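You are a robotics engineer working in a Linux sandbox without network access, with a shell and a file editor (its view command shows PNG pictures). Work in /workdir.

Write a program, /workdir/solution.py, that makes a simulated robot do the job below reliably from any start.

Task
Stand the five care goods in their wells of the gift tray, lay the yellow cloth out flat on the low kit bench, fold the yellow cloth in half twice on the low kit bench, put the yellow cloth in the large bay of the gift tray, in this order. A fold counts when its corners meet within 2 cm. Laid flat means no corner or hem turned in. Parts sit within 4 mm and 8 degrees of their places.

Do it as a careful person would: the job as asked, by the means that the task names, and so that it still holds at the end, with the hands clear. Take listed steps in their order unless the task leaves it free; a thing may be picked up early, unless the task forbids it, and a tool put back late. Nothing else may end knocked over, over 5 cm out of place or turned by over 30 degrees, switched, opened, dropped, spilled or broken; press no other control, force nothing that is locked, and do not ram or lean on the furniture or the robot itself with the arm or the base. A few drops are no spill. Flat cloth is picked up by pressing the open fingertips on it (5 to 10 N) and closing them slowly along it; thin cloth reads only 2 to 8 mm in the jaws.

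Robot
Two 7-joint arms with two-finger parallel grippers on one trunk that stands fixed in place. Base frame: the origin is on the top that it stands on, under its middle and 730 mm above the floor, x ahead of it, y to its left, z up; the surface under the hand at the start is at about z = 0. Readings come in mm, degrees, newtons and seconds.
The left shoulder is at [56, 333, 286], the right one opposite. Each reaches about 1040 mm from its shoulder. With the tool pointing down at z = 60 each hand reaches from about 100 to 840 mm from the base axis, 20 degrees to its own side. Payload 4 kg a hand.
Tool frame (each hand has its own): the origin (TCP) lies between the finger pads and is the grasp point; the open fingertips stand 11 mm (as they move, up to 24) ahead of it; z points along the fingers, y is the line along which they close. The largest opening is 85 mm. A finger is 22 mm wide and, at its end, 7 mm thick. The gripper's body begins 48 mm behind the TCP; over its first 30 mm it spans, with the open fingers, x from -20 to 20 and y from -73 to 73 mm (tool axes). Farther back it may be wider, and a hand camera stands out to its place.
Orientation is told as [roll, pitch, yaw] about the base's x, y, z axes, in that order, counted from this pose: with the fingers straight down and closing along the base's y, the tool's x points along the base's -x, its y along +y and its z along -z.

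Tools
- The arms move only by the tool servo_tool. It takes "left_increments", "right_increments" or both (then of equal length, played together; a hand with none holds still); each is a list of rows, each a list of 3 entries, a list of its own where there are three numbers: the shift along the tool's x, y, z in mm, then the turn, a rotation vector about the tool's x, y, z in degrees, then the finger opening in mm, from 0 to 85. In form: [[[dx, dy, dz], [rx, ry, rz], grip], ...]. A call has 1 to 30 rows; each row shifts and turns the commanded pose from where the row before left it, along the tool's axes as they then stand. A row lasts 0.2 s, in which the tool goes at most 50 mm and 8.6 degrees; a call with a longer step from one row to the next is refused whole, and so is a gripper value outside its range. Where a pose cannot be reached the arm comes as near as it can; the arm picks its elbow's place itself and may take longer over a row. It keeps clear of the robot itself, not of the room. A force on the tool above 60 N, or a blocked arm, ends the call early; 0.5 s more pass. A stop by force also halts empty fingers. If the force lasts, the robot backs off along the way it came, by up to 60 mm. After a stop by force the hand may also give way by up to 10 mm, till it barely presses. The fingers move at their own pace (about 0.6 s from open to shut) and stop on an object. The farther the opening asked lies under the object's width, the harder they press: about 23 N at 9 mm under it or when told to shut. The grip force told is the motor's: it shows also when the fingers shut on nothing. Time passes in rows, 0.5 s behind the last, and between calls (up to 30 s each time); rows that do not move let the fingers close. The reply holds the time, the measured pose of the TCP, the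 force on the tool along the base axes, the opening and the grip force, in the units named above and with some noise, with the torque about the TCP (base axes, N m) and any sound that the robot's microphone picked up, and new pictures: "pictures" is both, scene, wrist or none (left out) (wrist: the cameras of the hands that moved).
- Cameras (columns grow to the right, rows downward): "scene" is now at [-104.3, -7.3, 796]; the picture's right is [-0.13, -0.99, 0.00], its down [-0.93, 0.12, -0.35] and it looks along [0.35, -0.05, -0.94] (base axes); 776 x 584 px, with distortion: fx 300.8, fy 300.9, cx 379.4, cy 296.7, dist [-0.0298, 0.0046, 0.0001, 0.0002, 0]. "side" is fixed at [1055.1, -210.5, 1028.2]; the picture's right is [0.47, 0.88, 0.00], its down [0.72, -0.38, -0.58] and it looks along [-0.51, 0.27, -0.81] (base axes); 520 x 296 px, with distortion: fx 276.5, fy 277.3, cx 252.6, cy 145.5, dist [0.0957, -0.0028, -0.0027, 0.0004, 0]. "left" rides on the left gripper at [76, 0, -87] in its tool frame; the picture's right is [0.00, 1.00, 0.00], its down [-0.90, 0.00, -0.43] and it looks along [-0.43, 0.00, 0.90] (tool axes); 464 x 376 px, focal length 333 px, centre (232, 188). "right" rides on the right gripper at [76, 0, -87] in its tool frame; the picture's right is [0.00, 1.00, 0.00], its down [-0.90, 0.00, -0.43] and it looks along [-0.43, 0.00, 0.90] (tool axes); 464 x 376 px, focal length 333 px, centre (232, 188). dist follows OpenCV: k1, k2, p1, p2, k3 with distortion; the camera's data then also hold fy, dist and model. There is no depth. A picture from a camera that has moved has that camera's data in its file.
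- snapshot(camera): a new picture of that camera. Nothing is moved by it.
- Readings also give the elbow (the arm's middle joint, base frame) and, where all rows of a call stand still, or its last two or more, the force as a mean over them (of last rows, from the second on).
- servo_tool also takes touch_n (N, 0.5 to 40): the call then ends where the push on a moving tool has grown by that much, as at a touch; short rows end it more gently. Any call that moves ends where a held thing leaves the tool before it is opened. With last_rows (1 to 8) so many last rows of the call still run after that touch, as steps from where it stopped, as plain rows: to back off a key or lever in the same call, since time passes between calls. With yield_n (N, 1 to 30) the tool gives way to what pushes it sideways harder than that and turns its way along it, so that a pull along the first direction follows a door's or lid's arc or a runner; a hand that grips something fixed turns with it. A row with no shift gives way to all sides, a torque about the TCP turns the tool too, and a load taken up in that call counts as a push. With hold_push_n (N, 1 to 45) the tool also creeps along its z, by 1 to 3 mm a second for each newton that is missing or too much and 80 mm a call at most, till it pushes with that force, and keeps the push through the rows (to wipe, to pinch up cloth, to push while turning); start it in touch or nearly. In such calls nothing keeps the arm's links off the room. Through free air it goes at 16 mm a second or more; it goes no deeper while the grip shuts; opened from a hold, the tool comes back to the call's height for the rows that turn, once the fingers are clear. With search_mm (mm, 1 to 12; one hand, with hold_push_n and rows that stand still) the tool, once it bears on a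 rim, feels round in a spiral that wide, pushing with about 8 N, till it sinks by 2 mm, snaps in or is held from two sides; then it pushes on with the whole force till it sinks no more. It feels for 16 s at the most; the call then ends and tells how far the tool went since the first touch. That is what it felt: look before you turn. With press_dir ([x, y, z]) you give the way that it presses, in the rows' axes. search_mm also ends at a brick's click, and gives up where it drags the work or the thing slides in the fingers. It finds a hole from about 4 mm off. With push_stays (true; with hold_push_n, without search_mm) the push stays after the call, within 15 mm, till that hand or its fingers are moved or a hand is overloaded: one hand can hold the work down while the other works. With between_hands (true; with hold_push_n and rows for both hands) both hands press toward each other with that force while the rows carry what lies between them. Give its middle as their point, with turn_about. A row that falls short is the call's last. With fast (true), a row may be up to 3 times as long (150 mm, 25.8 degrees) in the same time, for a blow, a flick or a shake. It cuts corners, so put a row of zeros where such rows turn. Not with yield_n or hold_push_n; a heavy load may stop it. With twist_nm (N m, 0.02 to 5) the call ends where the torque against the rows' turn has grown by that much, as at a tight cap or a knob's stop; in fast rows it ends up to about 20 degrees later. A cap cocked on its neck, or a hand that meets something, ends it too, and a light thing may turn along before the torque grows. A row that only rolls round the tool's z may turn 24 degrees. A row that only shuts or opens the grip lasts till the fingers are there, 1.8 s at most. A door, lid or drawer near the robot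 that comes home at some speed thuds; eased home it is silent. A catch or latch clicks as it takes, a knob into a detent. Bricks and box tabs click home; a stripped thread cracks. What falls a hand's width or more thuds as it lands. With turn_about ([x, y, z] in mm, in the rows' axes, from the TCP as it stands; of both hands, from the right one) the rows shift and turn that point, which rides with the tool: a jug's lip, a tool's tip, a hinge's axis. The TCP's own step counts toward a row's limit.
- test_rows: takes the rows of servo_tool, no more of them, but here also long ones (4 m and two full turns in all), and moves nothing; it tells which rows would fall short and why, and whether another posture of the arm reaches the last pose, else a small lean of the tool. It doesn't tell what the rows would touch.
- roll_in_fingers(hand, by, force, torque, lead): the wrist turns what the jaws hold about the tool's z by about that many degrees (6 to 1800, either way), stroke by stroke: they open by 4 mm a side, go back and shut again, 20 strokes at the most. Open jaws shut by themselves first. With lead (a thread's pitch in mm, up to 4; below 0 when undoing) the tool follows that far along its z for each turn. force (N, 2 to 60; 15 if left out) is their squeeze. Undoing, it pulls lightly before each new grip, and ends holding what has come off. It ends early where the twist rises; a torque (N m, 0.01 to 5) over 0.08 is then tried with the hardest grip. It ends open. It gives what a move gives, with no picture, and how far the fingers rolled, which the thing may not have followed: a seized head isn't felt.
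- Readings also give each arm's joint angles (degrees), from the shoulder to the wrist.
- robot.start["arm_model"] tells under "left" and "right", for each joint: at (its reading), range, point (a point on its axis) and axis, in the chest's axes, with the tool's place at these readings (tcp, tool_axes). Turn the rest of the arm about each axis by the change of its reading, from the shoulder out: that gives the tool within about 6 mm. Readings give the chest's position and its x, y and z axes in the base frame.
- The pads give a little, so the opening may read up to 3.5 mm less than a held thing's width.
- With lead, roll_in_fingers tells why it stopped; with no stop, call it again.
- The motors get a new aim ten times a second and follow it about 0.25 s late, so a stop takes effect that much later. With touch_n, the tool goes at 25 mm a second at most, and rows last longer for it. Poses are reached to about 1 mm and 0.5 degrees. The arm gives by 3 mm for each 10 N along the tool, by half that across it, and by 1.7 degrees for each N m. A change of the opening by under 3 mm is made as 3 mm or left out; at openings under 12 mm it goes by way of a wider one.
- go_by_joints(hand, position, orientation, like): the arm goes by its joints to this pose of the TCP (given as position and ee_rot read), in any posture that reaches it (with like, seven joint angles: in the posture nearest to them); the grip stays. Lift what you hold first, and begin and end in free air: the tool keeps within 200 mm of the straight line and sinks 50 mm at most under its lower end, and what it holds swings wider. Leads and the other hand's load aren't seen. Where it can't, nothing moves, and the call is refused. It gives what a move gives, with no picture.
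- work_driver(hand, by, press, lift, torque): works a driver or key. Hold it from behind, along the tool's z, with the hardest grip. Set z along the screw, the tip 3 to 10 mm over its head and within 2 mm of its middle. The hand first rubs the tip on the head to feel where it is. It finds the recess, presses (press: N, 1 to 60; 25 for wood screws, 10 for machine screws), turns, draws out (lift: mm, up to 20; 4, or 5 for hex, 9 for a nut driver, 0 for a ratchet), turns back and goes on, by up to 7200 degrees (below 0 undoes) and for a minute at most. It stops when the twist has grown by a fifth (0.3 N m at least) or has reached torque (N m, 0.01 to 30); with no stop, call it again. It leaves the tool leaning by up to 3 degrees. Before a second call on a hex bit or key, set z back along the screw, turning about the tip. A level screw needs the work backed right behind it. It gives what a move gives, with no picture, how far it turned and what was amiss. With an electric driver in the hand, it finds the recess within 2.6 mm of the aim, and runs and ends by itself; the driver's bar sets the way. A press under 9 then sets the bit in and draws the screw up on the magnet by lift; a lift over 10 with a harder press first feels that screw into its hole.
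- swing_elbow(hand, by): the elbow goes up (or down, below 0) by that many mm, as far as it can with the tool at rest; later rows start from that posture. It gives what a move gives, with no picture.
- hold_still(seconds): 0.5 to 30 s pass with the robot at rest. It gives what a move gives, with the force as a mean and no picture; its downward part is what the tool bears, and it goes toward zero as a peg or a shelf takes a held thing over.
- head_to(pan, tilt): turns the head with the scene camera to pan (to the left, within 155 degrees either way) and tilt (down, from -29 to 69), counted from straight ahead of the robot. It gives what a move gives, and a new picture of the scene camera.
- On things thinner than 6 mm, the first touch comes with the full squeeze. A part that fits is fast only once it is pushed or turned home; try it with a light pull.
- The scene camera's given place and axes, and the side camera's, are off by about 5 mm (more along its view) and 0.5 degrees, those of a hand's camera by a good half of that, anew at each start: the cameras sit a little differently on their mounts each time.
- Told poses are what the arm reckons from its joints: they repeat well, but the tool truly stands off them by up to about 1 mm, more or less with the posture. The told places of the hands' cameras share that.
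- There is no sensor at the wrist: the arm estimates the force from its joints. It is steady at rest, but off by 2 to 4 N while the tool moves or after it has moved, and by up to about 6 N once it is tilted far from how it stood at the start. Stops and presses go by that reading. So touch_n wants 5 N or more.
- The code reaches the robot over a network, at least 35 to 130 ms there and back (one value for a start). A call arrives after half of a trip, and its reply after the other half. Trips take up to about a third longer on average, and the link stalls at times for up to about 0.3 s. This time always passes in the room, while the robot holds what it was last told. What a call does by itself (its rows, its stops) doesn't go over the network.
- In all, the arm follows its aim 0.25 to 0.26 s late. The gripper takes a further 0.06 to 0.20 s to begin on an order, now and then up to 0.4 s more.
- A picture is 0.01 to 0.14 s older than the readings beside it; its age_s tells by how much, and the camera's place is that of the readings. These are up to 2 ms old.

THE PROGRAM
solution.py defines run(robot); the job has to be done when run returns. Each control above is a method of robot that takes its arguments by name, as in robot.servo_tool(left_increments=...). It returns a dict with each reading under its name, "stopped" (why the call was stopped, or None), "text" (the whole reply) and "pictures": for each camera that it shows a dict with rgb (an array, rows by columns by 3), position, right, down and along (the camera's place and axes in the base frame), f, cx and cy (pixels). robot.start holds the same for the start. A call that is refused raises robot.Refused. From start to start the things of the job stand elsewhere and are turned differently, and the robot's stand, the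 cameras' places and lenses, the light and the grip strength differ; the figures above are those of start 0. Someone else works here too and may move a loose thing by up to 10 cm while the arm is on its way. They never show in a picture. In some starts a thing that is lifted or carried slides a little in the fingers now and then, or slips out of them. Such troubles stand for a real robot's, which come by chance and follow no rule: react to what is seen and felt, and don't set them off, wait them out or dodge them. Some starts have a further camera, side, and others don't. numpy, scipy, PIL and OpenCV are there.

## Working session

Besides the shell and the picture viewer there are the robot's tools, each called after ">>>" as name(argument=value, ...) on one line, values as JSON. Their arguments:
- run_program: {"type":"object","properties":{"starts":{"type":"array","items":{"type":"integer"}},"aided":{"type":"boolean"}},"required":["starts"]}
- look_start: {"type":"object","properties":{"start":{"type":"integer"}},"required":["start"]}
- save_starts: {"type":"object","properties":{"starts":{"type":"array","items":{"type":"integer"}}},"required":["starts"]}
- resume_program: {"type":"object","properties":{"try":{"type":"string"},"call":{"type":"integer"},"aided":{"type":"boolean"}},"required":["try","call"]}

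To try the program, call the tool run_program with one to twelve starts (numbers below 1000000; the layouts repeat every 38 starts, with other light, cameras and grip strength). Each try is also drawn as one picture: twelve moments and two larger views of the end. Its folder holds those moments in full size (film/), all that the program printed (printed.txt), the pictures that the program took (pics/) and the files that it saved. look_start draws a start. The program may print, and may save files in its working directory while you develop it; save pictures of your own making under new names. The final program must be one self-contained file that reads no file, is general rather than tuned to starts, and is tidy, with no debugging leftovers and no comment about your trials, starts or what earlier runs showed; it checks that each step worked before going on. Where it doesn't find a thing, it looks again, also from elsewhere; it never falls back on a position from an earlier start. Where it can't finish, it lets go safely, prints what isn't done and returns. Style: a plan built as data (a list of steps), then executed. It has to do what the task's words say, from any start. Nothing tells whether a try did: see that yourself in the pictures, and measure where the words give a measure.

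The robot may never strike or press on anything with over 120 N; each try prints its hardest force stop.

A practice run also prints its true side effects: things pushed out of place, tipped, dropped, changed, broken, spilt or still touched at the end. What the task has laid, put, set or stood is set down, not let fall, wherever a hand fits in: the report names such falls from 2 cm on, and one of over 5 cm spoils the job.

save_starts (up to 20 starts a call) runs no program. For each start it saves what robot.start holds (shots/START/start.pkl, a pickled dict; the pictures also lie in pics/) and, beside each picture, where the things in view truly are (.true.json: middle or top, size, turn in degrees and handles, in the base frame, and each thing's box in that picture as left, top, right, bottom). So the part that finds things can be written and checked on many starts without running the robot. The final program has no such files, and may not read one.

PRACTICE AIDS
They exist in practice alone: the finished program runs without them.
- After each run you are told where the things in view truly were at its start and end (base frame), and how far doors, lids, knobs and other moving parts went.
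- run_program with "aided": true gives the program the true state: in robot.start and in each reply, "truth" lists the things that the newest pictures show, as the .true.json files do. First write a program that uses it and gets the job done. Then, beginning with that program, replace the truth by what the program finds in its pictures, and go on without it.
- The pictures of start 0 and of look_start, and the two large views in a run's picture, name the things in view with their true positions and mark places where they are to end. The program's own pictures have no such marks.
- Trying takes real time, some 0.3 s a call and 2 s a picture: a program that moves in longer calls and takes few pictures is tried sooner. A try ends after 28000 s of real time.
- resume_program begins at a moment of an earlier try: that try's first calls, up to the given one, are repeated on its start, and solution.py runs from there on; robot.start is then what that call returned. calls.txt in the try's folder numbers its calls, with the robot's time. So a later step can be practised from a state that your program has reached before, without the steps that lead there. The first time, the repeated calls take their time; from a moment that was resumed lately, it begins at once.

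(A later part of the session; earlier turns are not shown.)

```bash
cd /workdir/dev; cat base.py dbg.py
```

```text
import functools
import itertools
import math
from collections import namedtuple

import numpy as np
import cv2
from scipy.spatial.transform import Rotation

HANDS = ('left', 'right')
DOWN = np.diag([-1.0, 1.0, -1.0])
UP = np.array([0.0, 0.0, 1.0])
Posture = namedtuple('Posture', 'elbow reach lean twist bend roll')


def unit(v):
    v = np.asarray(v, float)
    return v / (np.linalg.norm(v) + 1e-12)


def cross(a, b):
    return np.array([a[1] * b[2] - a[2] * b[1], a[2] * b[0] - a[0] * b[2], a[0] * b[1] - a[1] * b[0]])


def angle_between(a, b):
    return math.degrees(math.acos(max(-1.0, min(1.0, unit(a) @ unit(b)))))


def rpy(roll, pitch, yaw):
    return Rotation.from_euler('xyz', [roll, pitch, yaw], degrees=True).as_matrix() @ DOWN


def turn(vector):
    return cv2.Rodrigues(np.radians(np.asarray(vector, float)))[0]


def turn_of(matrix):
    return Rotation.from_matrix(matrix).as_rotvec(degrees=True)


def heading(v):
    return math.degrees(math.atan2(v[1], v[0]))


def way(angle):
    return np.array([math.cos(math.radians(angle)), math.sin(math.radians(angle))])


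def wrap(angle):
    return (angle + 180.0) % 360.0 - 180.0


def at(xy, z):
    return np.array([xy[0], xy[1], z], float)


class Arms:
    UPPER, FORE, HAND = 421.0, 314.5, 309.5

    def __init__(self, robot):
        self.robot = robot
        self.now = robot.start
        self.grip = {h: 85.0 for h in HANDS}
        chest = np.array(robot.start['chest position'], float)
        self.shoulder = {h: chest + robot.start['arm_model'][h]['point'][1] for h in HANDS}

    def pose(self, hand):
        return np.array(self.now[hand + '_position'], float), rpy(*self.now[hand + '_ee_rot'])

    def width(self, hand):
        return self.now[hand + '_gripper_width']

    def posture(self, hand, p, R):
        """The arm's posture for a pose, with the elbow up."""
        line = p - self.HAND * R[:, 2] - self.shoulder[hand]
        reach = np.linalg.norm(line)
        d = min(reach, self.UPPER + self.FORE - 1)
        a = (self.UPPER ** 2 - self.FORE ** 2 + d * d) / (2 * d)
        e = unit(line)
        elbow = a * e + math.sqrt(max(self.UPPER ** 2 - a * a, 0)) * unit(UP - e * e[2])
        fore = unit(d * e - elbow)
        hinge = unit(cross(fore, R[:, 2]))
        return Posture(self.shoulder[hand] + elbow, reach, math.degrees(math.atan2(elbow[:2] @ unit(e[:2]), elbow[2])), angle_between(hinge, unit(cross(elbow, fore))),
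                       angle_between(fore, R[:, 2]), math.degrees(math.atan2(cross(hinge, -R[:, 1]) @ R[:, 2], -hinge @ R[:, 1])))

    def ease(self, hand, p, R, passing=False):
        """How far a pose lies inside what the arm can do; below 0 it is out of reach."""
        arm = self.posture(hand, p, R)
        return min((arm.reach - 255) / 4, (722 - arm.reach) / 4, arm.lean + 12 * passing, (100 - arm.twist) / 2, 2 * (arm.bend - 8), 113 - arm.bend,
                   99 if passing else 162 - abs(arm.roll))

    def apart(self, *poses):
        """The least gap between the two hands and forearms."""
        parts = [[0, 0, z, 47] for z in range(-125, -340, -35)] + [[78, y, -100, 22] for y in (-25, 25)]
        parts = np.array(parts + [[0, y, -68, 20] for y in (-50, 0, 50)] + [[-30, 0, -100, 23]])
        balls = []
        for hand, (p, R) in zip(HANDS, poses):
            fore = np.linspace(p - self.HAND * R[:, 2], self.posture(hand, p, R).elbow, 7)
            balls.append((np.vstack([p + parts[:, :3] @ R.T, fore]), np.concatenate([parts[:, 3], np.full(7, 55)])))
        (a, ra), (b, rb) = balls
        return (np.linalg.norm(a[:, None] - b, axis=-1) - ra[:, None] - rb).min()

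    def reached(self, hand, pose):
        p, R = self.pose(hand)
        return np.linalg.norm(p - pose[0]) < 6 and np.linalg.norm(turn_of(R.T @ pose[1])) < 4

    def go_by_joints(self, hand, p, R):
        """Goes to a pose high in the air, in the arm's usual posture."""
        side, here = 1 if hand == 'left' else -1, self.pose(hand)[0]
        self.go({hand: [(at(here, max(here[2], 220)),)]})
        like = [-side * heading(p - self.shoulder[hand]), 25, 0, 90, 0, 65, side * self.posture(hand, p, R).roll]
        try:
            self.now = self.robot.go_by_joints(hand=hand, position=list(map(float, p)), like=like,
                                               orientation=Rotation.from_matrix(R @ DOWN).as_euler('xyz', degrees=True).tolist())
        except self.robot.Refused:
            self.now = self.robot.swing_elbow(hand=hand, by=300)
        log('  ->', self.now[hand + '_joint angles'])

    def straighten(self, hand):
        """Brings an empty arm back to its usual posture if its elbow has swung out or its wrist has turned over."""
        joints = self.now[hand + '_joint angles']
        if joints[1] < -15 or abs(joints[2]) > 75 or joints[5] < 0:
            log('STRAIGHTEN', joints)
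            azimuth = heading(self.pose(hand)[0] - self.shoulder[hand])
            self.go_by_joints(hand, at(self.shoulder[hand][:2] + 420 * way(azimuth), 220), rpy(0, 0, azimuth + 180))

    def legs(self, hand, stops):
        """Splits a path into shifts, swings of the tool's axis and twists about it that the wrist can follow."""
        p, R = self.pose(hand)
        grip = self.grip[hand]
        roll = self.posture(hand, p, R).roll
        told = self.now[hand + '_joint angles'][6] * (1 if hand == 'left' else -1)
        roll = told + wrap(roll - told)
        legs = []
        for stop in stops:
            q, Q, g = (tuple(stop) + (None, None))[:3]
            q = p if q is None else np.asarray(q, float)
            Q = R if Q is None else Q
            grip = grip if g is None else min(g, 85)
            axis = np.cross(R[:, 2], Q[:, 2])
            swing = unit(axis) * math.degrees(math.atan2(np.linalg.norm(axis), R[:, 2] @ Q[:, 2]))
            twist = turn_of((turn(swing) @ R).T @ Q)[2]
            for t in np.linspace(0, 1, 13)[1:]:
                roll += wrap(self.posture(hand, p + t * (q - p), turn(t * swing) @ R @ turn([0, 0, t * twist])).roll - roll)
            if abs(roll) > 190 and abs(twist) > 1:
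                twist -= math.copysign(360, roll)
                roll -= math.copysign(360, roll)
            legs.append((p, R, q - p, swing, twist, grip))
            p, R = q, Q
        return legs

    def trace(self, hand, stops):
        """Poses along a path, from its first stop on."""
        return [(p + t * shift, turn(t * swing) @ R @ turn([0, 0, t * twist]))
                for p, R, shift, swing, twist, _ in self.legs(hand, stops)[1:]
                for t in np.linspace(0, 1, 4 + int(np.linalg.norm(shift) / 12 + math.hypot(np.linalg.norm(swing), twist) / 8))]

    def rows(self, paths, step, angle):
        legs = {h: self.legs(h, stops) for h, stops in paths.items()}
        counts = np.max([[max(1, math.ceil(np.linalg.norm(l[2]) / step),
                              math.ceil(math.hypot(np.linalg.norm(l[3]), l[4]) / angle)) for l in ls]
                         for ls in legs.values()], axis=0)
        rows = {}
        for hand, ls in legs.items():
            rows[hand] = []
            for (p, R, shift, swing, twist, grip), n in zip(ls, counts):
                before = R
                for i in range(1, n + 1):
                    after = turn(swing * i / n) @ R @ turn([0, 0, twist * i / n])
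                    rows[hand].append([(before.T @ shift / n).tolist(), turn_of(before.T @ after).tolist(), float(grip)])
                    before = after
        return rows

    def play(self, rows, pictures=None, **options):
        total = len(next(iter(rows.values())))
        for i in range(0, total, 30):
            part = {h + '_increments': r[i:i + 30] for h, r in rows.items()}
            if pictures and i + 30 >= total:
                part['pictures'] = pictures
            self.now = self.robot.servo_tool(**part, **options)
            for hand, r in rows.items():
                self.grip[hand] = r[min(i + 30, total) - 1][2]
            if self.now['stopped']:
                break
        return self.now['stopped']

    def go(self, paths, step=45.0, angle=8.3, **options):
        return self.play(self.rows(paths, step, angle), **options)

import time as _time
_T0 = _time.time()
def log(*a):
    with open('log.txt', 'a') as f:
        f.write(' '.join(str(np.round(x, 1).tolist()) if isinstance(x, (np.ndarray, float, np.floating)) else str(x) for x in a) + '\n')
def show(b, tag, hands=HANDS):
    L = b.now
    log(tag, f"t{L['clock']:.0f}/{_time.time()-_T0:.0f}", *[f"|{h[0]} {np.round(L[h+'_position']).astype(int).tolist()} {np.round(L[h+'_ee_rot']).astype(int).tolist()} F{np.round(L[h+'_wrist_force']).astype(int).tolist()} w{L[h+'_gripper_width']} g{L[h+'_grip_force']:.0f}" for h in hands], (L['stopped'] or '')[:60])
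def truth(b, name='yellow cloth'):
    for t in b.now.get('truth', []):
        if t['name'] == name: return t
def oc(b):
    t = truth(b)
    return (np.array(t['own_corners']).astype(int).tolist(), t['lies_open']) if t else None
NAMES={'tin':'tin of table wax','bottle':'small oil bottle','dauber':'turned wax dauber','stick':'blue filler stick','block':'red rubbing block'}
def err(bench,name,p,R):
    t=truth(bench.arms,NAMES[name])
    if p is None: return []
    return [p, round(lean_of(-R))]+(['err',p-t['centre'],t['tilt']] if t else [])

_play = Arms.play
def _traced(self, rows, pictures=None, **o):
    r = _play(self, rows, pictures, **o); L = self.now
    _traced.n += -(-len(next(iter(rows.values()))) // 30)
    with open('trace.txt', 'a') as f:
        f.write(f"{_traced.n} t{L['clock']:.0f} " + ' '.join(f"|{h[0]} {np.round(L[h+'_position']).astype(int).tolist()} {np.round(L[h+'_ee_rot']).astype(int).tolist()} F{np.round(L[h+'_wrist_force']).astype(int).tolist()} w{L[h+'_gripper_width']} q{np.round(L[h+'_joint angles']).astype(int).tolist()}".replace(', ', ',') for h in rows) + f" {list(o) or ''} {list(L['pictures']) or ''} {(L['stopped'] or '')[:90]}\n")
    return r
_traced.n = 0
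Arms.play = _traced

def dump(arms, move, held, mount, t):
    import pickle
    with open('held.pkl', 'ab') as f:
        pickle.dump(dict(name=move.name, held=held, mount=mount.copy(), truth=t, pic=arms.now['pictures']['left'], pose=arms.pose('left'), width=arms.width('left')), f)

def keep(arms, bench, sheet, where):
    import pickle
    with open('sheets.pkl', 'ab') as f:
        pickle.dump(dict(views=[v.raw for v in sheet.views], mount=bench.mount.copy(), where=where, floor=sheet.floor, truth=truth(arms), clock=arms.now['clock']), f)
```

```bash
cd /workdir/dev; cat cloth.py
```

```text
# ---------------------------------------------------------------- handling the cloth

# xy is where the fingers meet. If anchored, the finger that lies toward `across` stays where it was set down.
Pinch = namedtuple('Pinch', 'xy across width anchored')
# length is what hangs under the fingers; gap is what the hands are drawn apart to, turning in line with each other.
Hold = namedtuple('Hold', 'pinches forward length gap lean splay force', defaults=(None, 0, 0, 8))
# Where cloth is laid: its middle, the height there, the headings allowed, how far it is dragged, what it is lifted over.
Spot = namedtuple('Spot', 'centre floor angles drags over lean', defaults=(0, None, (150, 100, 60), 0, 0))
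Stance = namedtuple('Stance', 'centre angle gap z lean twist', defaults=(0,))
Plan = namedtuple('Plan', 'carry pinches pick lift lay')
SIGN = {'left': 1, 'right': -1}


def leaning(toward, angle):
    """The turn that moves the hand's body toward a direction."""
    return turn(angle * at(left_of(toward), 0))


def hem_pinch(tip, side, width):
    along = tip.sides[side]
    inward = left_of(along) * np.sign(left_of(along) @ tip.sides[1 - side])
    return Pinch(tip.point + (width + 9) * along + 0.3 * width * inward, heading(along), width, True)


def blend(a, b, count):
    return [Stance(*(u + (v - u) * (k + 1) / count for u, v in zip(a, b))) for k in range(count)]


class Carry:
    """One or two hands that hold the cloth, as a pair; a stance's angle is the heading from the right to the left one."""

    def __init__(self, yaws, twists, forward, splay):
        self.hands, self.yaws, self.twists, self.forward, self.splay = list(yaws), yaws, twists, forward, splay

    def pose(self, hand, stance):
        out = SIGN[hand] * way(stance.angle)
        yaw = stance.angle + self.yaws[hand] + (stance.twist - 1) * self.twists[hand]
        R = leaning(way(stance.angle + self.forward), stance.lean) @ leaning(out, self.splay) @ rpy(0, 0, yaw)
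        return at(stance.centre + out * stance.gap / 2, stance.z) - tip_length(0) * R[:, 2], R

    def paths(self, stances):
        return {hand: [self.pose(hand, stance) for stance in stances] for hand in self.hands}


class Handler:
    """Looks at the cloth, draws it along the bench, picks it up and lays it down."""

    def __init__(self, arms, bench):
        self.arms, self.bench = arms, bench
        self.where = bench.heap.p[:2] if bench.heap else None
        bench.heap = None
        grid = Chart((400, 0), 120, 0, 10).points.reshape(-1, 3)
        self.centre = grid[(np.minimum(self.room(grid), 250) - 0.4 * np.linalg.norm(grid - [410, 0, 0], axis=1)).argmax(), :2]

    def room(self, points):
        """How far points on the bench lie from its edges, the things on it and the robot's own feet."""
        feet = [np.linalg.norm(points[:, :2] - foot[:2], axis=1) - 110 for foot in (*self.arms.shoulder.values(), np.zeros(2))]
        return np.min([self.bench.top.inset(points), *feet] + [solid.distance(points) for solid in self.bench.solids()], 0)

    def park(self, hand):
        arms = self.arms
        p, home = arms.pose(hand)[0], (arms.shoulder[hand] + [280, SIGN[hand] * 240, -60], rpy(0, 0, 180 + 30 * SIGN[hand]))
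        if np.linalg.norm(p - home[0]) > 20:
            arms.go({hand: [(at(p, max(p[2], 135)),), (*home, 85)]})
        if np.linalg.norm(arms.pose(hand)[0] - home[0]) > 40:
            log('PARK by joints')
            arms.go_by_joints(hand, *home)
        arms.straighten(hand)

    def glance(self, pan):
        """Where the head camera sees the cloth, or None."""
        self.arms.now = self.arms.robot.head_to(pan=pan, tilt=62)
        self.bench.note_heap([View(self.arms.now['pictures']['scene'])], self.bench.top.p, 720)
        heap, self.bench.heap = self.bench.heap, None
        return heap and heap.p[:2]

    def see(self, distance=420, floor=0):
        """Finds the cloth and takes its outline."""
        self.park('right')
        for pan in (0, 0, 25, -25, 50):
            where = self.glance(pan) if self.where is None else self.where
            if where is None:
                continue
            log('  SEE', where)
            sheet = Sheet(self.bench.look(at(where, floor), distance, 15, (-115, 0, 115)), where, floor)
            keep(self.arms, self.bench, sheet, where)
            self.where = sheet.middle if sheet.share > 0.04 else None
            if self.where is not None and np.linalg.norm(sheet.middle - where) < (90 if sheet.whole else 30):
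                log('SHEET', int(100 * sheet.share), sheet.middle, oc(self.arms))
                return sheet
        return None

    def route(self, carry, pick, angle, hold, spot, drag):
        """The stances that lift the cloth till it hangs, and those that then lay it down by drawing it forward."""
        forward, length = way(angle + carry.forward), hold.length
        start, gap = spot.centre - forward * (length / 2 + drag), hold.gap or pick.gap * 1.015
        low = pick._replace(z=length + 35 + spot.over if spot.over else 45 if hold.gap else length + 25)
        profile = ((0, length + 35, 0), (5, length + 10, 0), (0.6 * drag + 15, length - 24, 0.1),
                   (length + drag - 40, 30, 0.8), (length + drag, 6 + 0.25 * hold.lean, 1))
        lay = [Stance(start + s * forward, angle, gap, spot.floor + z, spot.lean + (hold.lean - spot.lean) * share) for s, z, share in profile]
        high = lay[0]._replace(centre=start if spot.over or not gap else spot.centre, gap=gap - 15 * bool(hold.gap), z=length + 35 + spot.over)
        return [low] + blend(low, high, 2 + int(abs(angle - pick.angle) / 20)), lay

    def margin(self, carry, stances, hold, spot):
        """How much room the arms and the laid cloth have on a route; below 0 it can't be taken."""
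        arms, paths, worst = self.arms, carry.paths(stances), 30
        for hand, poses in paths.items():
            rolls = np.unwrap([arms.posture(hand, *pose).roll for pose in poses], period=360)
            worst = min(worst, 162 - np.abs(rolls).max(), *(arms.ease(hand, *pose, passing=True) for pose in poses))
            if worst < 0:
                return worst
            worst = min(worst, 20 + clearance(hand_balls(40, 0), poses, self.bench.solids()).min() * 5)
        if len(paths) == 2:
            worst = min(worst, *(3 * arms.apart(*poses) for poses in zip(paths['left'], paths['right'])))
        end, forward = stances[-1], way(stances[-1].angle + carry.forward)
        cloth = [at(end.centre - back * forward + side * (end.gap / 2 + 30) * way(end.angle), 0)
                 for back in np.linspace(-20, hold.length + 30, 5) for side in (-1, 0, 1)]
        if spot.floor:
            return min(worst, *(np.linalg.norm(stance.centre - arms.shoulder['left'][:2]) / 5 - 35 for stance in stances))
        return min(worst, self.room(np.array(cloth)).min() / 2 + 3)

    def plan(self, hold, spot):
        """Chooses the hands, how they are turned and which way the cloth is laid: (worth, Plan or None)."""
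        best, pair = (0, None), len(hold.pinches) == 2
        orders = [dict(zip(order, hold.pinches)) for order in itertools.permutations(HANDS, len(hold.pinches))]
        for pinches in orders:
            places = np.array([pinches[hand].xy for hand in HANDS if hand in pinches])
            angle = 90 + wrap(heading(places[0] - places[-1]) - 90) if pair else hold.forward
            if pair and abs(angle - 90) > 115:
                continue
            pick = Stance(places.mean(0), angle, np.linalg.norm(places[0] - places[-1]), 0, 0, 1)
            twists = {h: wrap(p.across - angle - 180 * (h == 'left')) * bool(hold.gap) for h, p in pinches.items()}
            forwards = (90, -90) if hold.forward is None else (math.copysign(90, wrap(hold.forward - angle)) * pair,)
            ends = (spot.angles or range(0, 181, 15)) if pair else [a + k for a in spot.angles or range(0, 360, 15) for k in (-360, 0, 360) if abs(a + k - angle) < 270]
            for forward, *flips in itertools.product(forwards, *[(90, -90)] * len(pinches)):
                carry = Carry({h: p.across + flip - angle for (h, p), flip in zip(pinches.items(), flips)}, twists, forward, hold.splay)
                if any(self.arms.ease(hand, *carry.pose(hand, pick)) < 0 for hand in pinches):
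                    continue
                for end, drag in itertools.product(sorted(ends, key=lambda end: abs(end - angle)), spot.drags):
                    bias = (1 if 'left' in pinches else 0.5) / (1 + abs(end - angle) / 200) * drag
                    if 10 * bias > best[0]:
                        lift, lay = self.route(carry, pick, end, hold, spot, drag)
                        worth = bias * min(self.margin(carry, [pick] + lift + lay, hold, spot), 10)
                        best = (worth, Plan(carry, pinches, pick, lift, lay)) if worth > best[0] else best
        log('  plan', best[0], best[1] and [list(best[1][1]), round(best[1][2].angle), round(best[1][4][0].angle), best[1][0].forward, round(np.linalg.norm(best[1][4][0].centre-best[1][4][-1].centre)-hold.length)])
        return best

    def touch(self, hands, floor=0):
        self.arms.go({h: [(at(self.arms.pose(h)[0], floor + 10),)] for h in hands}, step=4, touch_n=6)

    def slide_fingers(self, widths, anchors, force):
        """Slides the pressing fingertips to new openings; an anchor is the side of the finger that keeps its place."""
        rows = {}
        for hand, width in widths.items():
            before = self.arms.grip[hand]
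            steps = [before] + [before + (width - before) * share for share in (0, 0.3, 0.6, 1, 1)]
            rows[hand] = [[[0, anchors[hand] * (a - b) / 2, 0], [0, 0, 0], b] for a, b in zip(steps, steps[1:])]
        self.arms.play(rows, hold_push_n=force)

    def pinch(self, plan, anchors, hold, top):
        """Pinches the cloth up with each hand, coming down from the height top."""
        arms, (carry, pinches, pick) = self.arms, plan[:3]

        def over(hand, z):
            p, R = carry.pose(hand, pick._replace(z=z))
            return p - anchors[hand] * pinches[hand].width / 2 * R[:, 1], R, pinches[hand].width
        for hand in HANDS:
            if hand not in pinches:
                self.park(hand)
                continue
            p, R, width = over(hand, top + 65)
            here = arms.pose(hand)[0]
            aside = at(-way(pick.angle) * max(0, 220 - pick.gap), 0) * (hand == 'right' and len(pinches) == 2)
            arms.go({hand: [(at(here, max(here[2], 135)),), (p + aside, R, width), (p,)]})
        for z in (top + 4, top):
            arms.go({h: [over(h, z), (None,)] for h in pinches}, step=25)
        log('   aim', *[arms.pose(h)[0] - over(h, top)[0] for h in pinches])
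        self.touch(pinches)
        log('   touch', *[arms.pose(h)[0] - over(h, 0)[0] for h in pinches])
        self.slide_fingers(dict.fromkeys(pinches, 0), anchors, hold.force)
        log('   shut', *[arms.pose(h)[0] - carry.pose(h, pick)[0] for h in pinches], [arms.width(h) for h in pinches])
        if WATCH: stage(arms, 'shut', 'wrist', pinches)
        arms.go(carry.paths([pick._replace(z=40)]), step=15)
        if WATCH: stage(arms, 'z40', 'wrist', pinches)

    def holding(self, hands):
        return all(self.arms.width(hand) > 0.5 for hand in hands)

    def let_go(self, plan, anchors, pressing, lifted=True):
        """Opens the fingers, either smoothing the pinched ridge out or just over the cloth, and draws the hands back."""
        arms, hands = self.arms, plan.carry.hands
        if pressing:
            self.touch(hands)
            self.slide_fingers({h: plan.pinches[h].width + 4 for h in hands}, anchors, 6)
        else:
            arms.go({h: [(None, None, 26), (None,)] for h in hands})
        end = plan.lay[-1] if lifted else plan.pick
        arms.go({h: [backed(arms.pose(h), 20), (at(arms.pose(h)[0], 100), plan.carry.pose(h, end._replace(lean=end.lean / 3))[1])] for h in hands}, step=25)
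        if len(hands) == 2:
            (p, _), (q, _) = map(arms.pose, HANDS)
            arms.go({'right': [(q + unit(q - p) * max(0, 230 - np.linalg.norm(q - p)),)]})

    def shake(self, hand):
        """Flicks the hanging cloth so that its folds drop open."""
        p = self.arms.pose(hand)[0]
        side = at(left_of(unit((p - self.arms.shoulder[hand])[:2])), 0)
        stage(self.arms, 'hung', 'wrist', [hand])
        self.arms.go({hand: [(p - 145 * UP,), (p,)] * 5 + [(None,)] * 3}, step=148, fast=True)
        stage(self.arms, 'flicked', 'wrist', [hand])
        self.arms.go({hand: [(p + k * 70 * side - 20 * UP,) for k in (1, -1) * 4] + [(p,)] + [(None,)] * 8}, step=148, fast=True)
        stage(self.arms, 'swung', 'wrist', [hand])

    def relay(self, hold, spot, plan, top=14):
        """Picks the cloth up, lets it hang and lays it down; true if it stayed in the fingers."""
        arms, (carry, pinches, pick, lift, lay) = self.arms, plan
        anchors = {h: p.anchored * np.sign(carry.pose(h, pick)[1][:2, 1] @ way(p.across)) for h, p in pinches.items()}
        log(' HOLD', 1, [np.round(p.xy).tolist() for p in hold.pinches]); log('  plan', list(pinches), round(pick.angle), round(lay[0].angle), carry.forward)
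        self.pinch(plan, anchors, hold, top)
        if not self.holding(pinches):
            show(arms, '  MISSED', pinches)
            self.let_go(plan, anchors, True, False)
            return False
        arms.go(carry.paths(lift), step=25)
        if hold.gap and self.holding(pinches):
            arms.go(carry.paths([lift[-1]._replace(gap=hold.gap)]), step=2.5, touch_n=7)
            lay = [stance._replace(gap=np.linalg.norm(arms.pose('left')[0] - arms.pose('right')[0])) for stance in lay]
        if spot.over and not spot.floor:
            self.shake(carry.hands[0])
        show(arms, '  up', pinches)
        if WATCH: stage(arms, 'up', 'wrist', pinches)
        for _ in range(3):
            if not arms.go(carry.paths(lay[:1] * 3 + lay[1:]), step=25):
                break
        show(arms, '  laid', pinches)
        if WATCH: stage(arms, 'laid', 'wrist', pinches)
        held = self.holding(pinches)
        self.let_go(plan, anchors, not hold.lean and not spot.floor)
        self.where = spot.centre
        return held

    def tow_path(self, sheet, xy):
        """A curve along which a point of the cloth draws the rest after it to the free middle of the bench."""
        t = np.linspace(0, 1, 13)[:, None, None]
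        vias = Chart((xy + self.centre) / 2, 320, 0, 40).points[..., :2].reshape(-1, 2)
        ends = self.centre + 165 * circle(18)
        paths = (1 - t) ** 2 * xy + 2 * t * (1 - t) * np.repeat(vias, len(ends), 0) + t ** 2 * np.tile(ends, (len(vias), 1))
        trail = [np.tile(sheet.middle, (paths.shape[1], 1))]
        for points in paths[1:]:
            lag = np.linalg.norm(points - trail[-1], axis=1, keepdims=True)
            trail.append(points + (trail[-1] - points) * np.minimum(1, max(150, np.linalg.norm(xy - sheet.middle)) / lag))
        lead = paths - trail
        lags, angles = np.linalg.norm(lead, axis=-1), np.degrees(np.unwrap(np.arctan2(lead[..., 1], lead[..., 0]), axis=0))
        hand, cloth = (self.room(np.pad(np.reshape(p, (-1, 2)), ((0, 0), (0, 1)))).reshape(lags.shape) for p in (paths, trail))
        length = np.linalg.norm(np.diff(paths, axis=0), axis=-1).sum(0)
        worth = (np.minimum(cloth, 190).mean(0) - 0.7 * np.linalg.norm(trail[-1] - self.centre, axis=1) - 0.15 * np.abs(length - 620)
                 - 400 * np.maximum(0.85 - lags.min(0) / lags[0], 0) - 5 * np.maximum(70 - hand[2:].min(0), 0))
        for k in np.argsort(-worth)[:400:4]:
            yield paths[:, k], angles[:, k]

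    def tow(self, tip, paths):
        """Presses on a corner and draws it along the first of the paths that an arm can follow."""
        arms, outward = self.arms, heading(-sum(tip.sides))
        for (points, angles), hand, flip in itertools.product(paths, HANDS, (0, 180)):
            yaws = outward + flip + angles - angles[0] + np.linspace(0, 1, len(angles)) * wrap(angles[0] - outward)
            poses = [(at(xy, 25), rpy(0, 0, yaw)) for xy, yaw in zip(points, yaws)]
            if (min(arms.ease(hand, *pose) for pose in poses) > 1 and clearance(hand_balls(22, 22), poses, self.bench.solids()).min() > 0
                    and np.abs(np.diff([arms.posture(hand, *pose).roll for pose in poses])).max() < 180):
                break
        else:
            return False
        log(' HOLD', 1, np.round(points[::3]).tolist()); log('  plan tow', hand, angles[[0, -1]])
        self.park(HANDS[hand == 'left'])
        here = arms.pose(hand)[0]
        arms.go({hand: [(at(here, max(here[2], 135)),), (at(points[0], 110), poses[0][1], 22), (at(points[0], 42),), (None,)]})
        self.touch([hand])
        arms.go({hand: [(at(p, arms.pose(hand)[0][2]), R) for p, R in poses[:1] + poses]}, step=16, angle=6, hold_push_n=7)
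        show(arms, '  towed', [hand])
        arms.go({hand: [raised(arms.pose(hand), 15), raised(arms.pose(hand), 90)]}, step=25)
        self.where = points[-1] - 150 * way(angles[-1])
        return True

    def stretch(self, a, b, by):
        """Presses on two places and draws them apart; false if the hands can't reach them."""
        arms, options = self.arms, []
        for ends, *flips in itertools.product(((a, b), (b, a)), *[range(0, 360, 90)] * 2):
            poses = {h: (at(xy, 42), rpy(0, 0, heading(a - b) + flip)) for h, xy, flip in zip(HANDS, ends, flips)}
            room = clearance(hand_balls(22, 22), list(poses.values()), self.bench.solids()).min() - 15
            options.append((min(*(arms.ease(h, *poses[h]) for h in HANDS), arms.apart(*poses.values()) / 2, room), poses))
        ease, poses = max(options, key=lambda option: option[0])
        log(' HOLD', 1, np.round([a, b]).tolist()); log('  plan stretch', ease)
        if ease < 3:
            return False
        for hand, (p, R) in poses.items():
            here = arms.pose(hand)[0]
            arms.go({hand: [(at(here, max(here[2], 135)),), (at(p, 110), R, 22), (p,)]})
        self.touch(HANDS)
        arms.go({h: [(None,), (arms.pose(h)[0] + at(by * unit(poses[h][0][:2] - (a + b) / 2), 0),)] for h in HANDS}, step=3, hold_push_n=7)
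        arms.go({h: [raised(arms.pose(h), 15), raised(arms.pose(h), 110)] for h in HANDS}, step=25)
        self.where = (a + b) / 2
        return True


def second_fold(loose, crease):
    """The hold across the middle of the halved cloth; the hands stand back to back, as near as they can."""
    line, (inner, width, force, splay) = unit(crease - loose), V2
    pinches = tuple(Pinch(p, heading(line) + 90, width, False) for p in (loose + 14 * line, crease - inner * line))
    return Hold(pinches, None, (SIDE - width) / 2 + 10, lean=25, splay=splay, force=force)


class Folder(Handler):
    """Lays the cloth flat, folds it and puts it in the tray."""

    def __init__(self, arms, bench):
        super().__init__(arms, bench)
        self.sheet = self.crease = self.closed = None

    def hang(self, sheet, a, b, width):
        """Hangs the cloth from the hem between two corners and lays it out."""
        hold = Hold((hem_pinch(a, 0, width), hem_pinch(b, 1, width)), heading(-left_of(b.point - a.point)), SIDE - 25, SIDE - 2 * width - 7)
        spot = Spot(self.centre, drags=(60,))
        plan = self.plan(hold, spot)[1]
        return bool(plan) and self.relay(hold, spot, plan, 22) is not None

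    def shake_out(self, xy, across):
        """Lifts the cloth by one place till it hangs free and lays it in the middle of the bench."""
        hold, spot = Hold((Pinch(xy, across + 90, 44, False),), across, 1.2 * SIDE), Spot(self.centre, drags=(60,), over=60)
        plan = self.plan(hold, spot)[1]
        return bool(plan) and self.relay(hold, spot, plan, 45) is not None

    def draw_out(self, sheet, tip):
        return self.tow(tip, self.tow_path(sheet, tip.point + 27 * unit(sum(tip.sides))))

    def smooth(self, sheet, tip):
        outward = unit(tip.point - sheet.middle)
        done = self.tow(tip, [(np.linspace(tip.point - 26 * outward, tip.point + 24 * outward, 4), np.full(4, heading(outward)))])
        self.where = sheet.middle + 30 * outward
        return done

    def square(self, sheet, allowed):
        """Pulls the shorter diagonal of a skewed cloth out; false if it needs none or can't be reached."""
        a, b = min(sheet.corners[::2], sheet.corners[1::2], key=lambda ends: np.linalg.norm(ends[0] - ends[1]))
        lack = math.sqrt(2) * SIDE - np.linalg.norm(a - b)
        log('  lack', lack)
        return lack > allowed and self.stretch(a + 30 * unit(b - a), b + 30 * unit(a - b), lack / 2 + 2)

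    def moves(self, sheet, stalled):
        """What may open the cloth further: (merit, place, action)."""
        corners = sorted((tip for tip in sheet.tips if tip.worth > 0.12), key=lambda tip: tip.index)
        flaws = {tip.index: sheet.flaw(tip.point) for tip in sheet.tips}
        for a, b in itertools.permutations(corners, 2):
            chord = b.point - a.point
            between = [tip for tip in corners if 0 < (tip.index - a.index) % len(sheet.ring) < (b.index - a.index) % len(sheet.ring)]
            beyond = np.mean((sheet.chart.points[sheet.mask > 0][:, :2] - a.point) @ left_of(chord) < 0)
            if 150 < np.linalg.norm(chord) < SIDE + 5:
                chance = a.worth * b.worth * np.prod([1 - tip.worth for tip in between]) * np.interp(beyond, (0.1, 0.45), (1, 0.15))
                log('   pair', a.point, b.point, round(100 * beyond), round(100 * chance))
                yield 2 * chance, (a.point + b.point) / 2, functools.partial(self.hang, sheet, a, b, 44 + 6 * (stalled % 2))
        for tip in sheet.tips:
            yield 0.02 + 0.6 * tip.worth * (sheet.share < 0.81) * 0.2 ** stalled, tip.point, functools.partial(self.draw_out, sheet, tip)
            if sheet.share > 0.895 and stalled < 3 and tip.worth > 0.05:
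                yield 2 + flaws[tip.index] / 100, tip.point, functools.partial(self.smooth, sheet, tip)
            inward = unit(sum(tip.sides))
            yield (0.01 + 5 * (stalled > 3) + 0.4 * (stalled > 0 and sheet.share < 0.6)) * (0.2 + tip.worth), tip.point, functools.partial(self.shake_out, tip.point + 32 * inward, heading(-inward))
        for across in (0, 90):
            yield 0.001, sheet.middle, functools.partial(self.shake_out, sheet.middle, across)

    def lay_flat(self):
        best, stalled, stretches, tried = 0, 0, 0, []
        for _ in range(ROUNDS):
            sheet = self.sheet = self.see()
            if not sheet:
                return False
            best, stalled = (sheet.share, 0) if sheet.share > best + 0.02 else (best, stalled + 1)
            flaw = max(map(sheet.flaw, sheet.corners))
            log(' misfit', np.array(sheet.misfit(SIDE, SIDE)), np.array(list(map(sheet.flaw, sheet.corners))))
            if sheet.share > 0.89 and max(sheet.misfit(SIDE - 8, SIDE - 8)) < 16 and flaw < 15 + 3 * stalled:
                if self.square(sheet, 9 + 5 * stretches):
                    stretches += 1
                    continue
                if flaw < 12 + 3 * stalled and self.first_fold(sheet):
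                    return True
            moves = [(merit * 0.25 ** sum(np.linalg.norm(place - old) < 15 for old in tried[-3:]), place, action) for merit, place, action in self.moves(sheet, stalled)]
            for merit, place, action in sorted(moves, key=lambda move: -move[0]):
                log('  try', action.func.__name__, round(100 * merit))
                if action():
                    tried.append(place)
                    best, stalled = (0, 0) if action.func == self.shake_out else (best, stalled)
                    break
        return False

    def fold_angles(self):
        """The headings of the first crease that let both hands make the second one."""
        ends = {a: SIDE / 4 * way(a + 90) for a in range(0, 181, 15)}
        worths = {a: self.plan(second_fold(self.centre - end, self.centre + end), Spot(self.centre))[0] for a, end in ends.items()}
        return [a for a in worths if worths[a] >= 0.8 * max(worths.values())]

    def first_fold(self, sheet):
        """The hold, spot and plan for folding the flat cloth, or None."""
        middles, options = (sheet.corners + np.roll(sheet.corners, 1, 0)) / 2, []
        for a, b in (middles[::2], middles[1::2]):
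            line = unit(b - a)
            hold = Hold(tuple(Pinch(p, heading(line) + 90, 40, False) for p in (a + 14 * line, b - 14 * line)), None, SIDE / 2 - 10, lean=25)
            spot = Spot(self.centre, angles=self.fold_angles)
            options.append((*self.plan(hold, spot), hold, spot))
        _, plan, hold, spot = max(options, key=lambda option: option[0])
        return plan and (hold, spot, plan)

    def fold_once(self):
        hold, spot, plan = self.first_fold(self.sheet)
        self.crease = way(plan.lay[0].angle + plan.carry.forward)
        self.sheet = self.relay(hold, spot, plan) and self.see(350)
        if self.sheet: log(' misfit', np.array(self.sheet.misfit(SIDE, SIDE / 2)), np.array(list(map(self.sheet.flaw, self.sheet.corners))))
        return bool(self.sheet) and max(self.sheet.misfit(SIDE, SIDE / 2)) < 9

    def fold_again(self):
        middles = (self.sheet.corners + np.roll(self.sheet.corners, 1, 0)) / 2
        loose, crease = (middles[pick(middles @ self.crease)] for pick in (np.argmin, np.argmax))
        hold, spot = second_fold(loose, crease), Spot(self.centre)
        plan = self.plan(hold, spot)[1]
        if not plan:
            return False
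        angle = plan.lay[0].angle
        self.closed = way(angle + plan.carry.forward) + SIGN[plan.carry.hands[1]] * way(angle)
        self.sheet = self.relay(hold, spot, plan, 18) and self.see(290)
        if self.sheet: log(' misfit', np.array(self.sheet.misfit(SIDE / 2, SIDE / 2)), np.array(list(map(self.sheet.flaw, self.sheet.corners))))
        return bool(self.sheet) and max(self.sheet.misfit(SIDE / 2, SIDE / 2)) < 14

    def pack(self):
        """Gathers the four loose corners in one hand, so that they can't part, and lays the packet in the bay."""
        p, R = self.bench.tray
        corner = self.sheet.corners[(self.sheet.corners @ self.closed).argmin()]
        inward = unit(self.sheet.corners.mean(0) - corner)
        self.close_up(corner + 20 * inward, 0)
        inset, width, force = V3
        hold = Hold((Pinch(corner + inset * inward, heading(inward) + 90, width, False),), heading(-inward), 0.71 * SIDE - 2 * inset, lean=15, force=force)
        spot = Spot((p + R @ [0, 35, 0])[:2], Tray.FLOOR, [heading(R[:, 0]) + a for a in (45, 135, 225, 315)], (60,), 80, 40)
        plan = self.plan(hold, spot)[1]
        if not plan or not self.relay(hold, spot, plan, 24):
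            return False
        hand, = plan.carry.hands
        stage(self.arms, 'free', 'wrist', [hand])
        end = plan.lay[-1]._replace(lean=8, z=60)
        for what in FLAT:
            p, R = plan.carry.pose(hand, end._replace(centre=end.centre + way(end.angle) * {'pat': 3, 'spread': -22}[what]))
            self.arms.go({hand: [(p, R, {'pat': 0, 'spread': 18}[what]), (None,), (None,)]})
            self.touch([hand], Tray.FLOOR)
            if what == 'spread':
                self.slide_fingers({hand: 58}, {hand: 0}, 6)
            self.arms.go({hand: [(p,)]}, step=25)
            stage(self.arms, what, 'wrist', [hand])
        self.sheet = self.see(290, Tray.FLOOR)
        return bool(self.sheet)

    def close_up(self, xy, floor):
        import pickle
        views = self.bench.look(at(xy, floor), 175, 25, (-115, 0, 115))
        with open('close.pkl', 'ab') as f:
            pickle.dump(dict(views=[v.raw for v in views], mount=self.bench.mount.copy(), where=xy, floor=floor, truth=truth(self.arms)), f)
```

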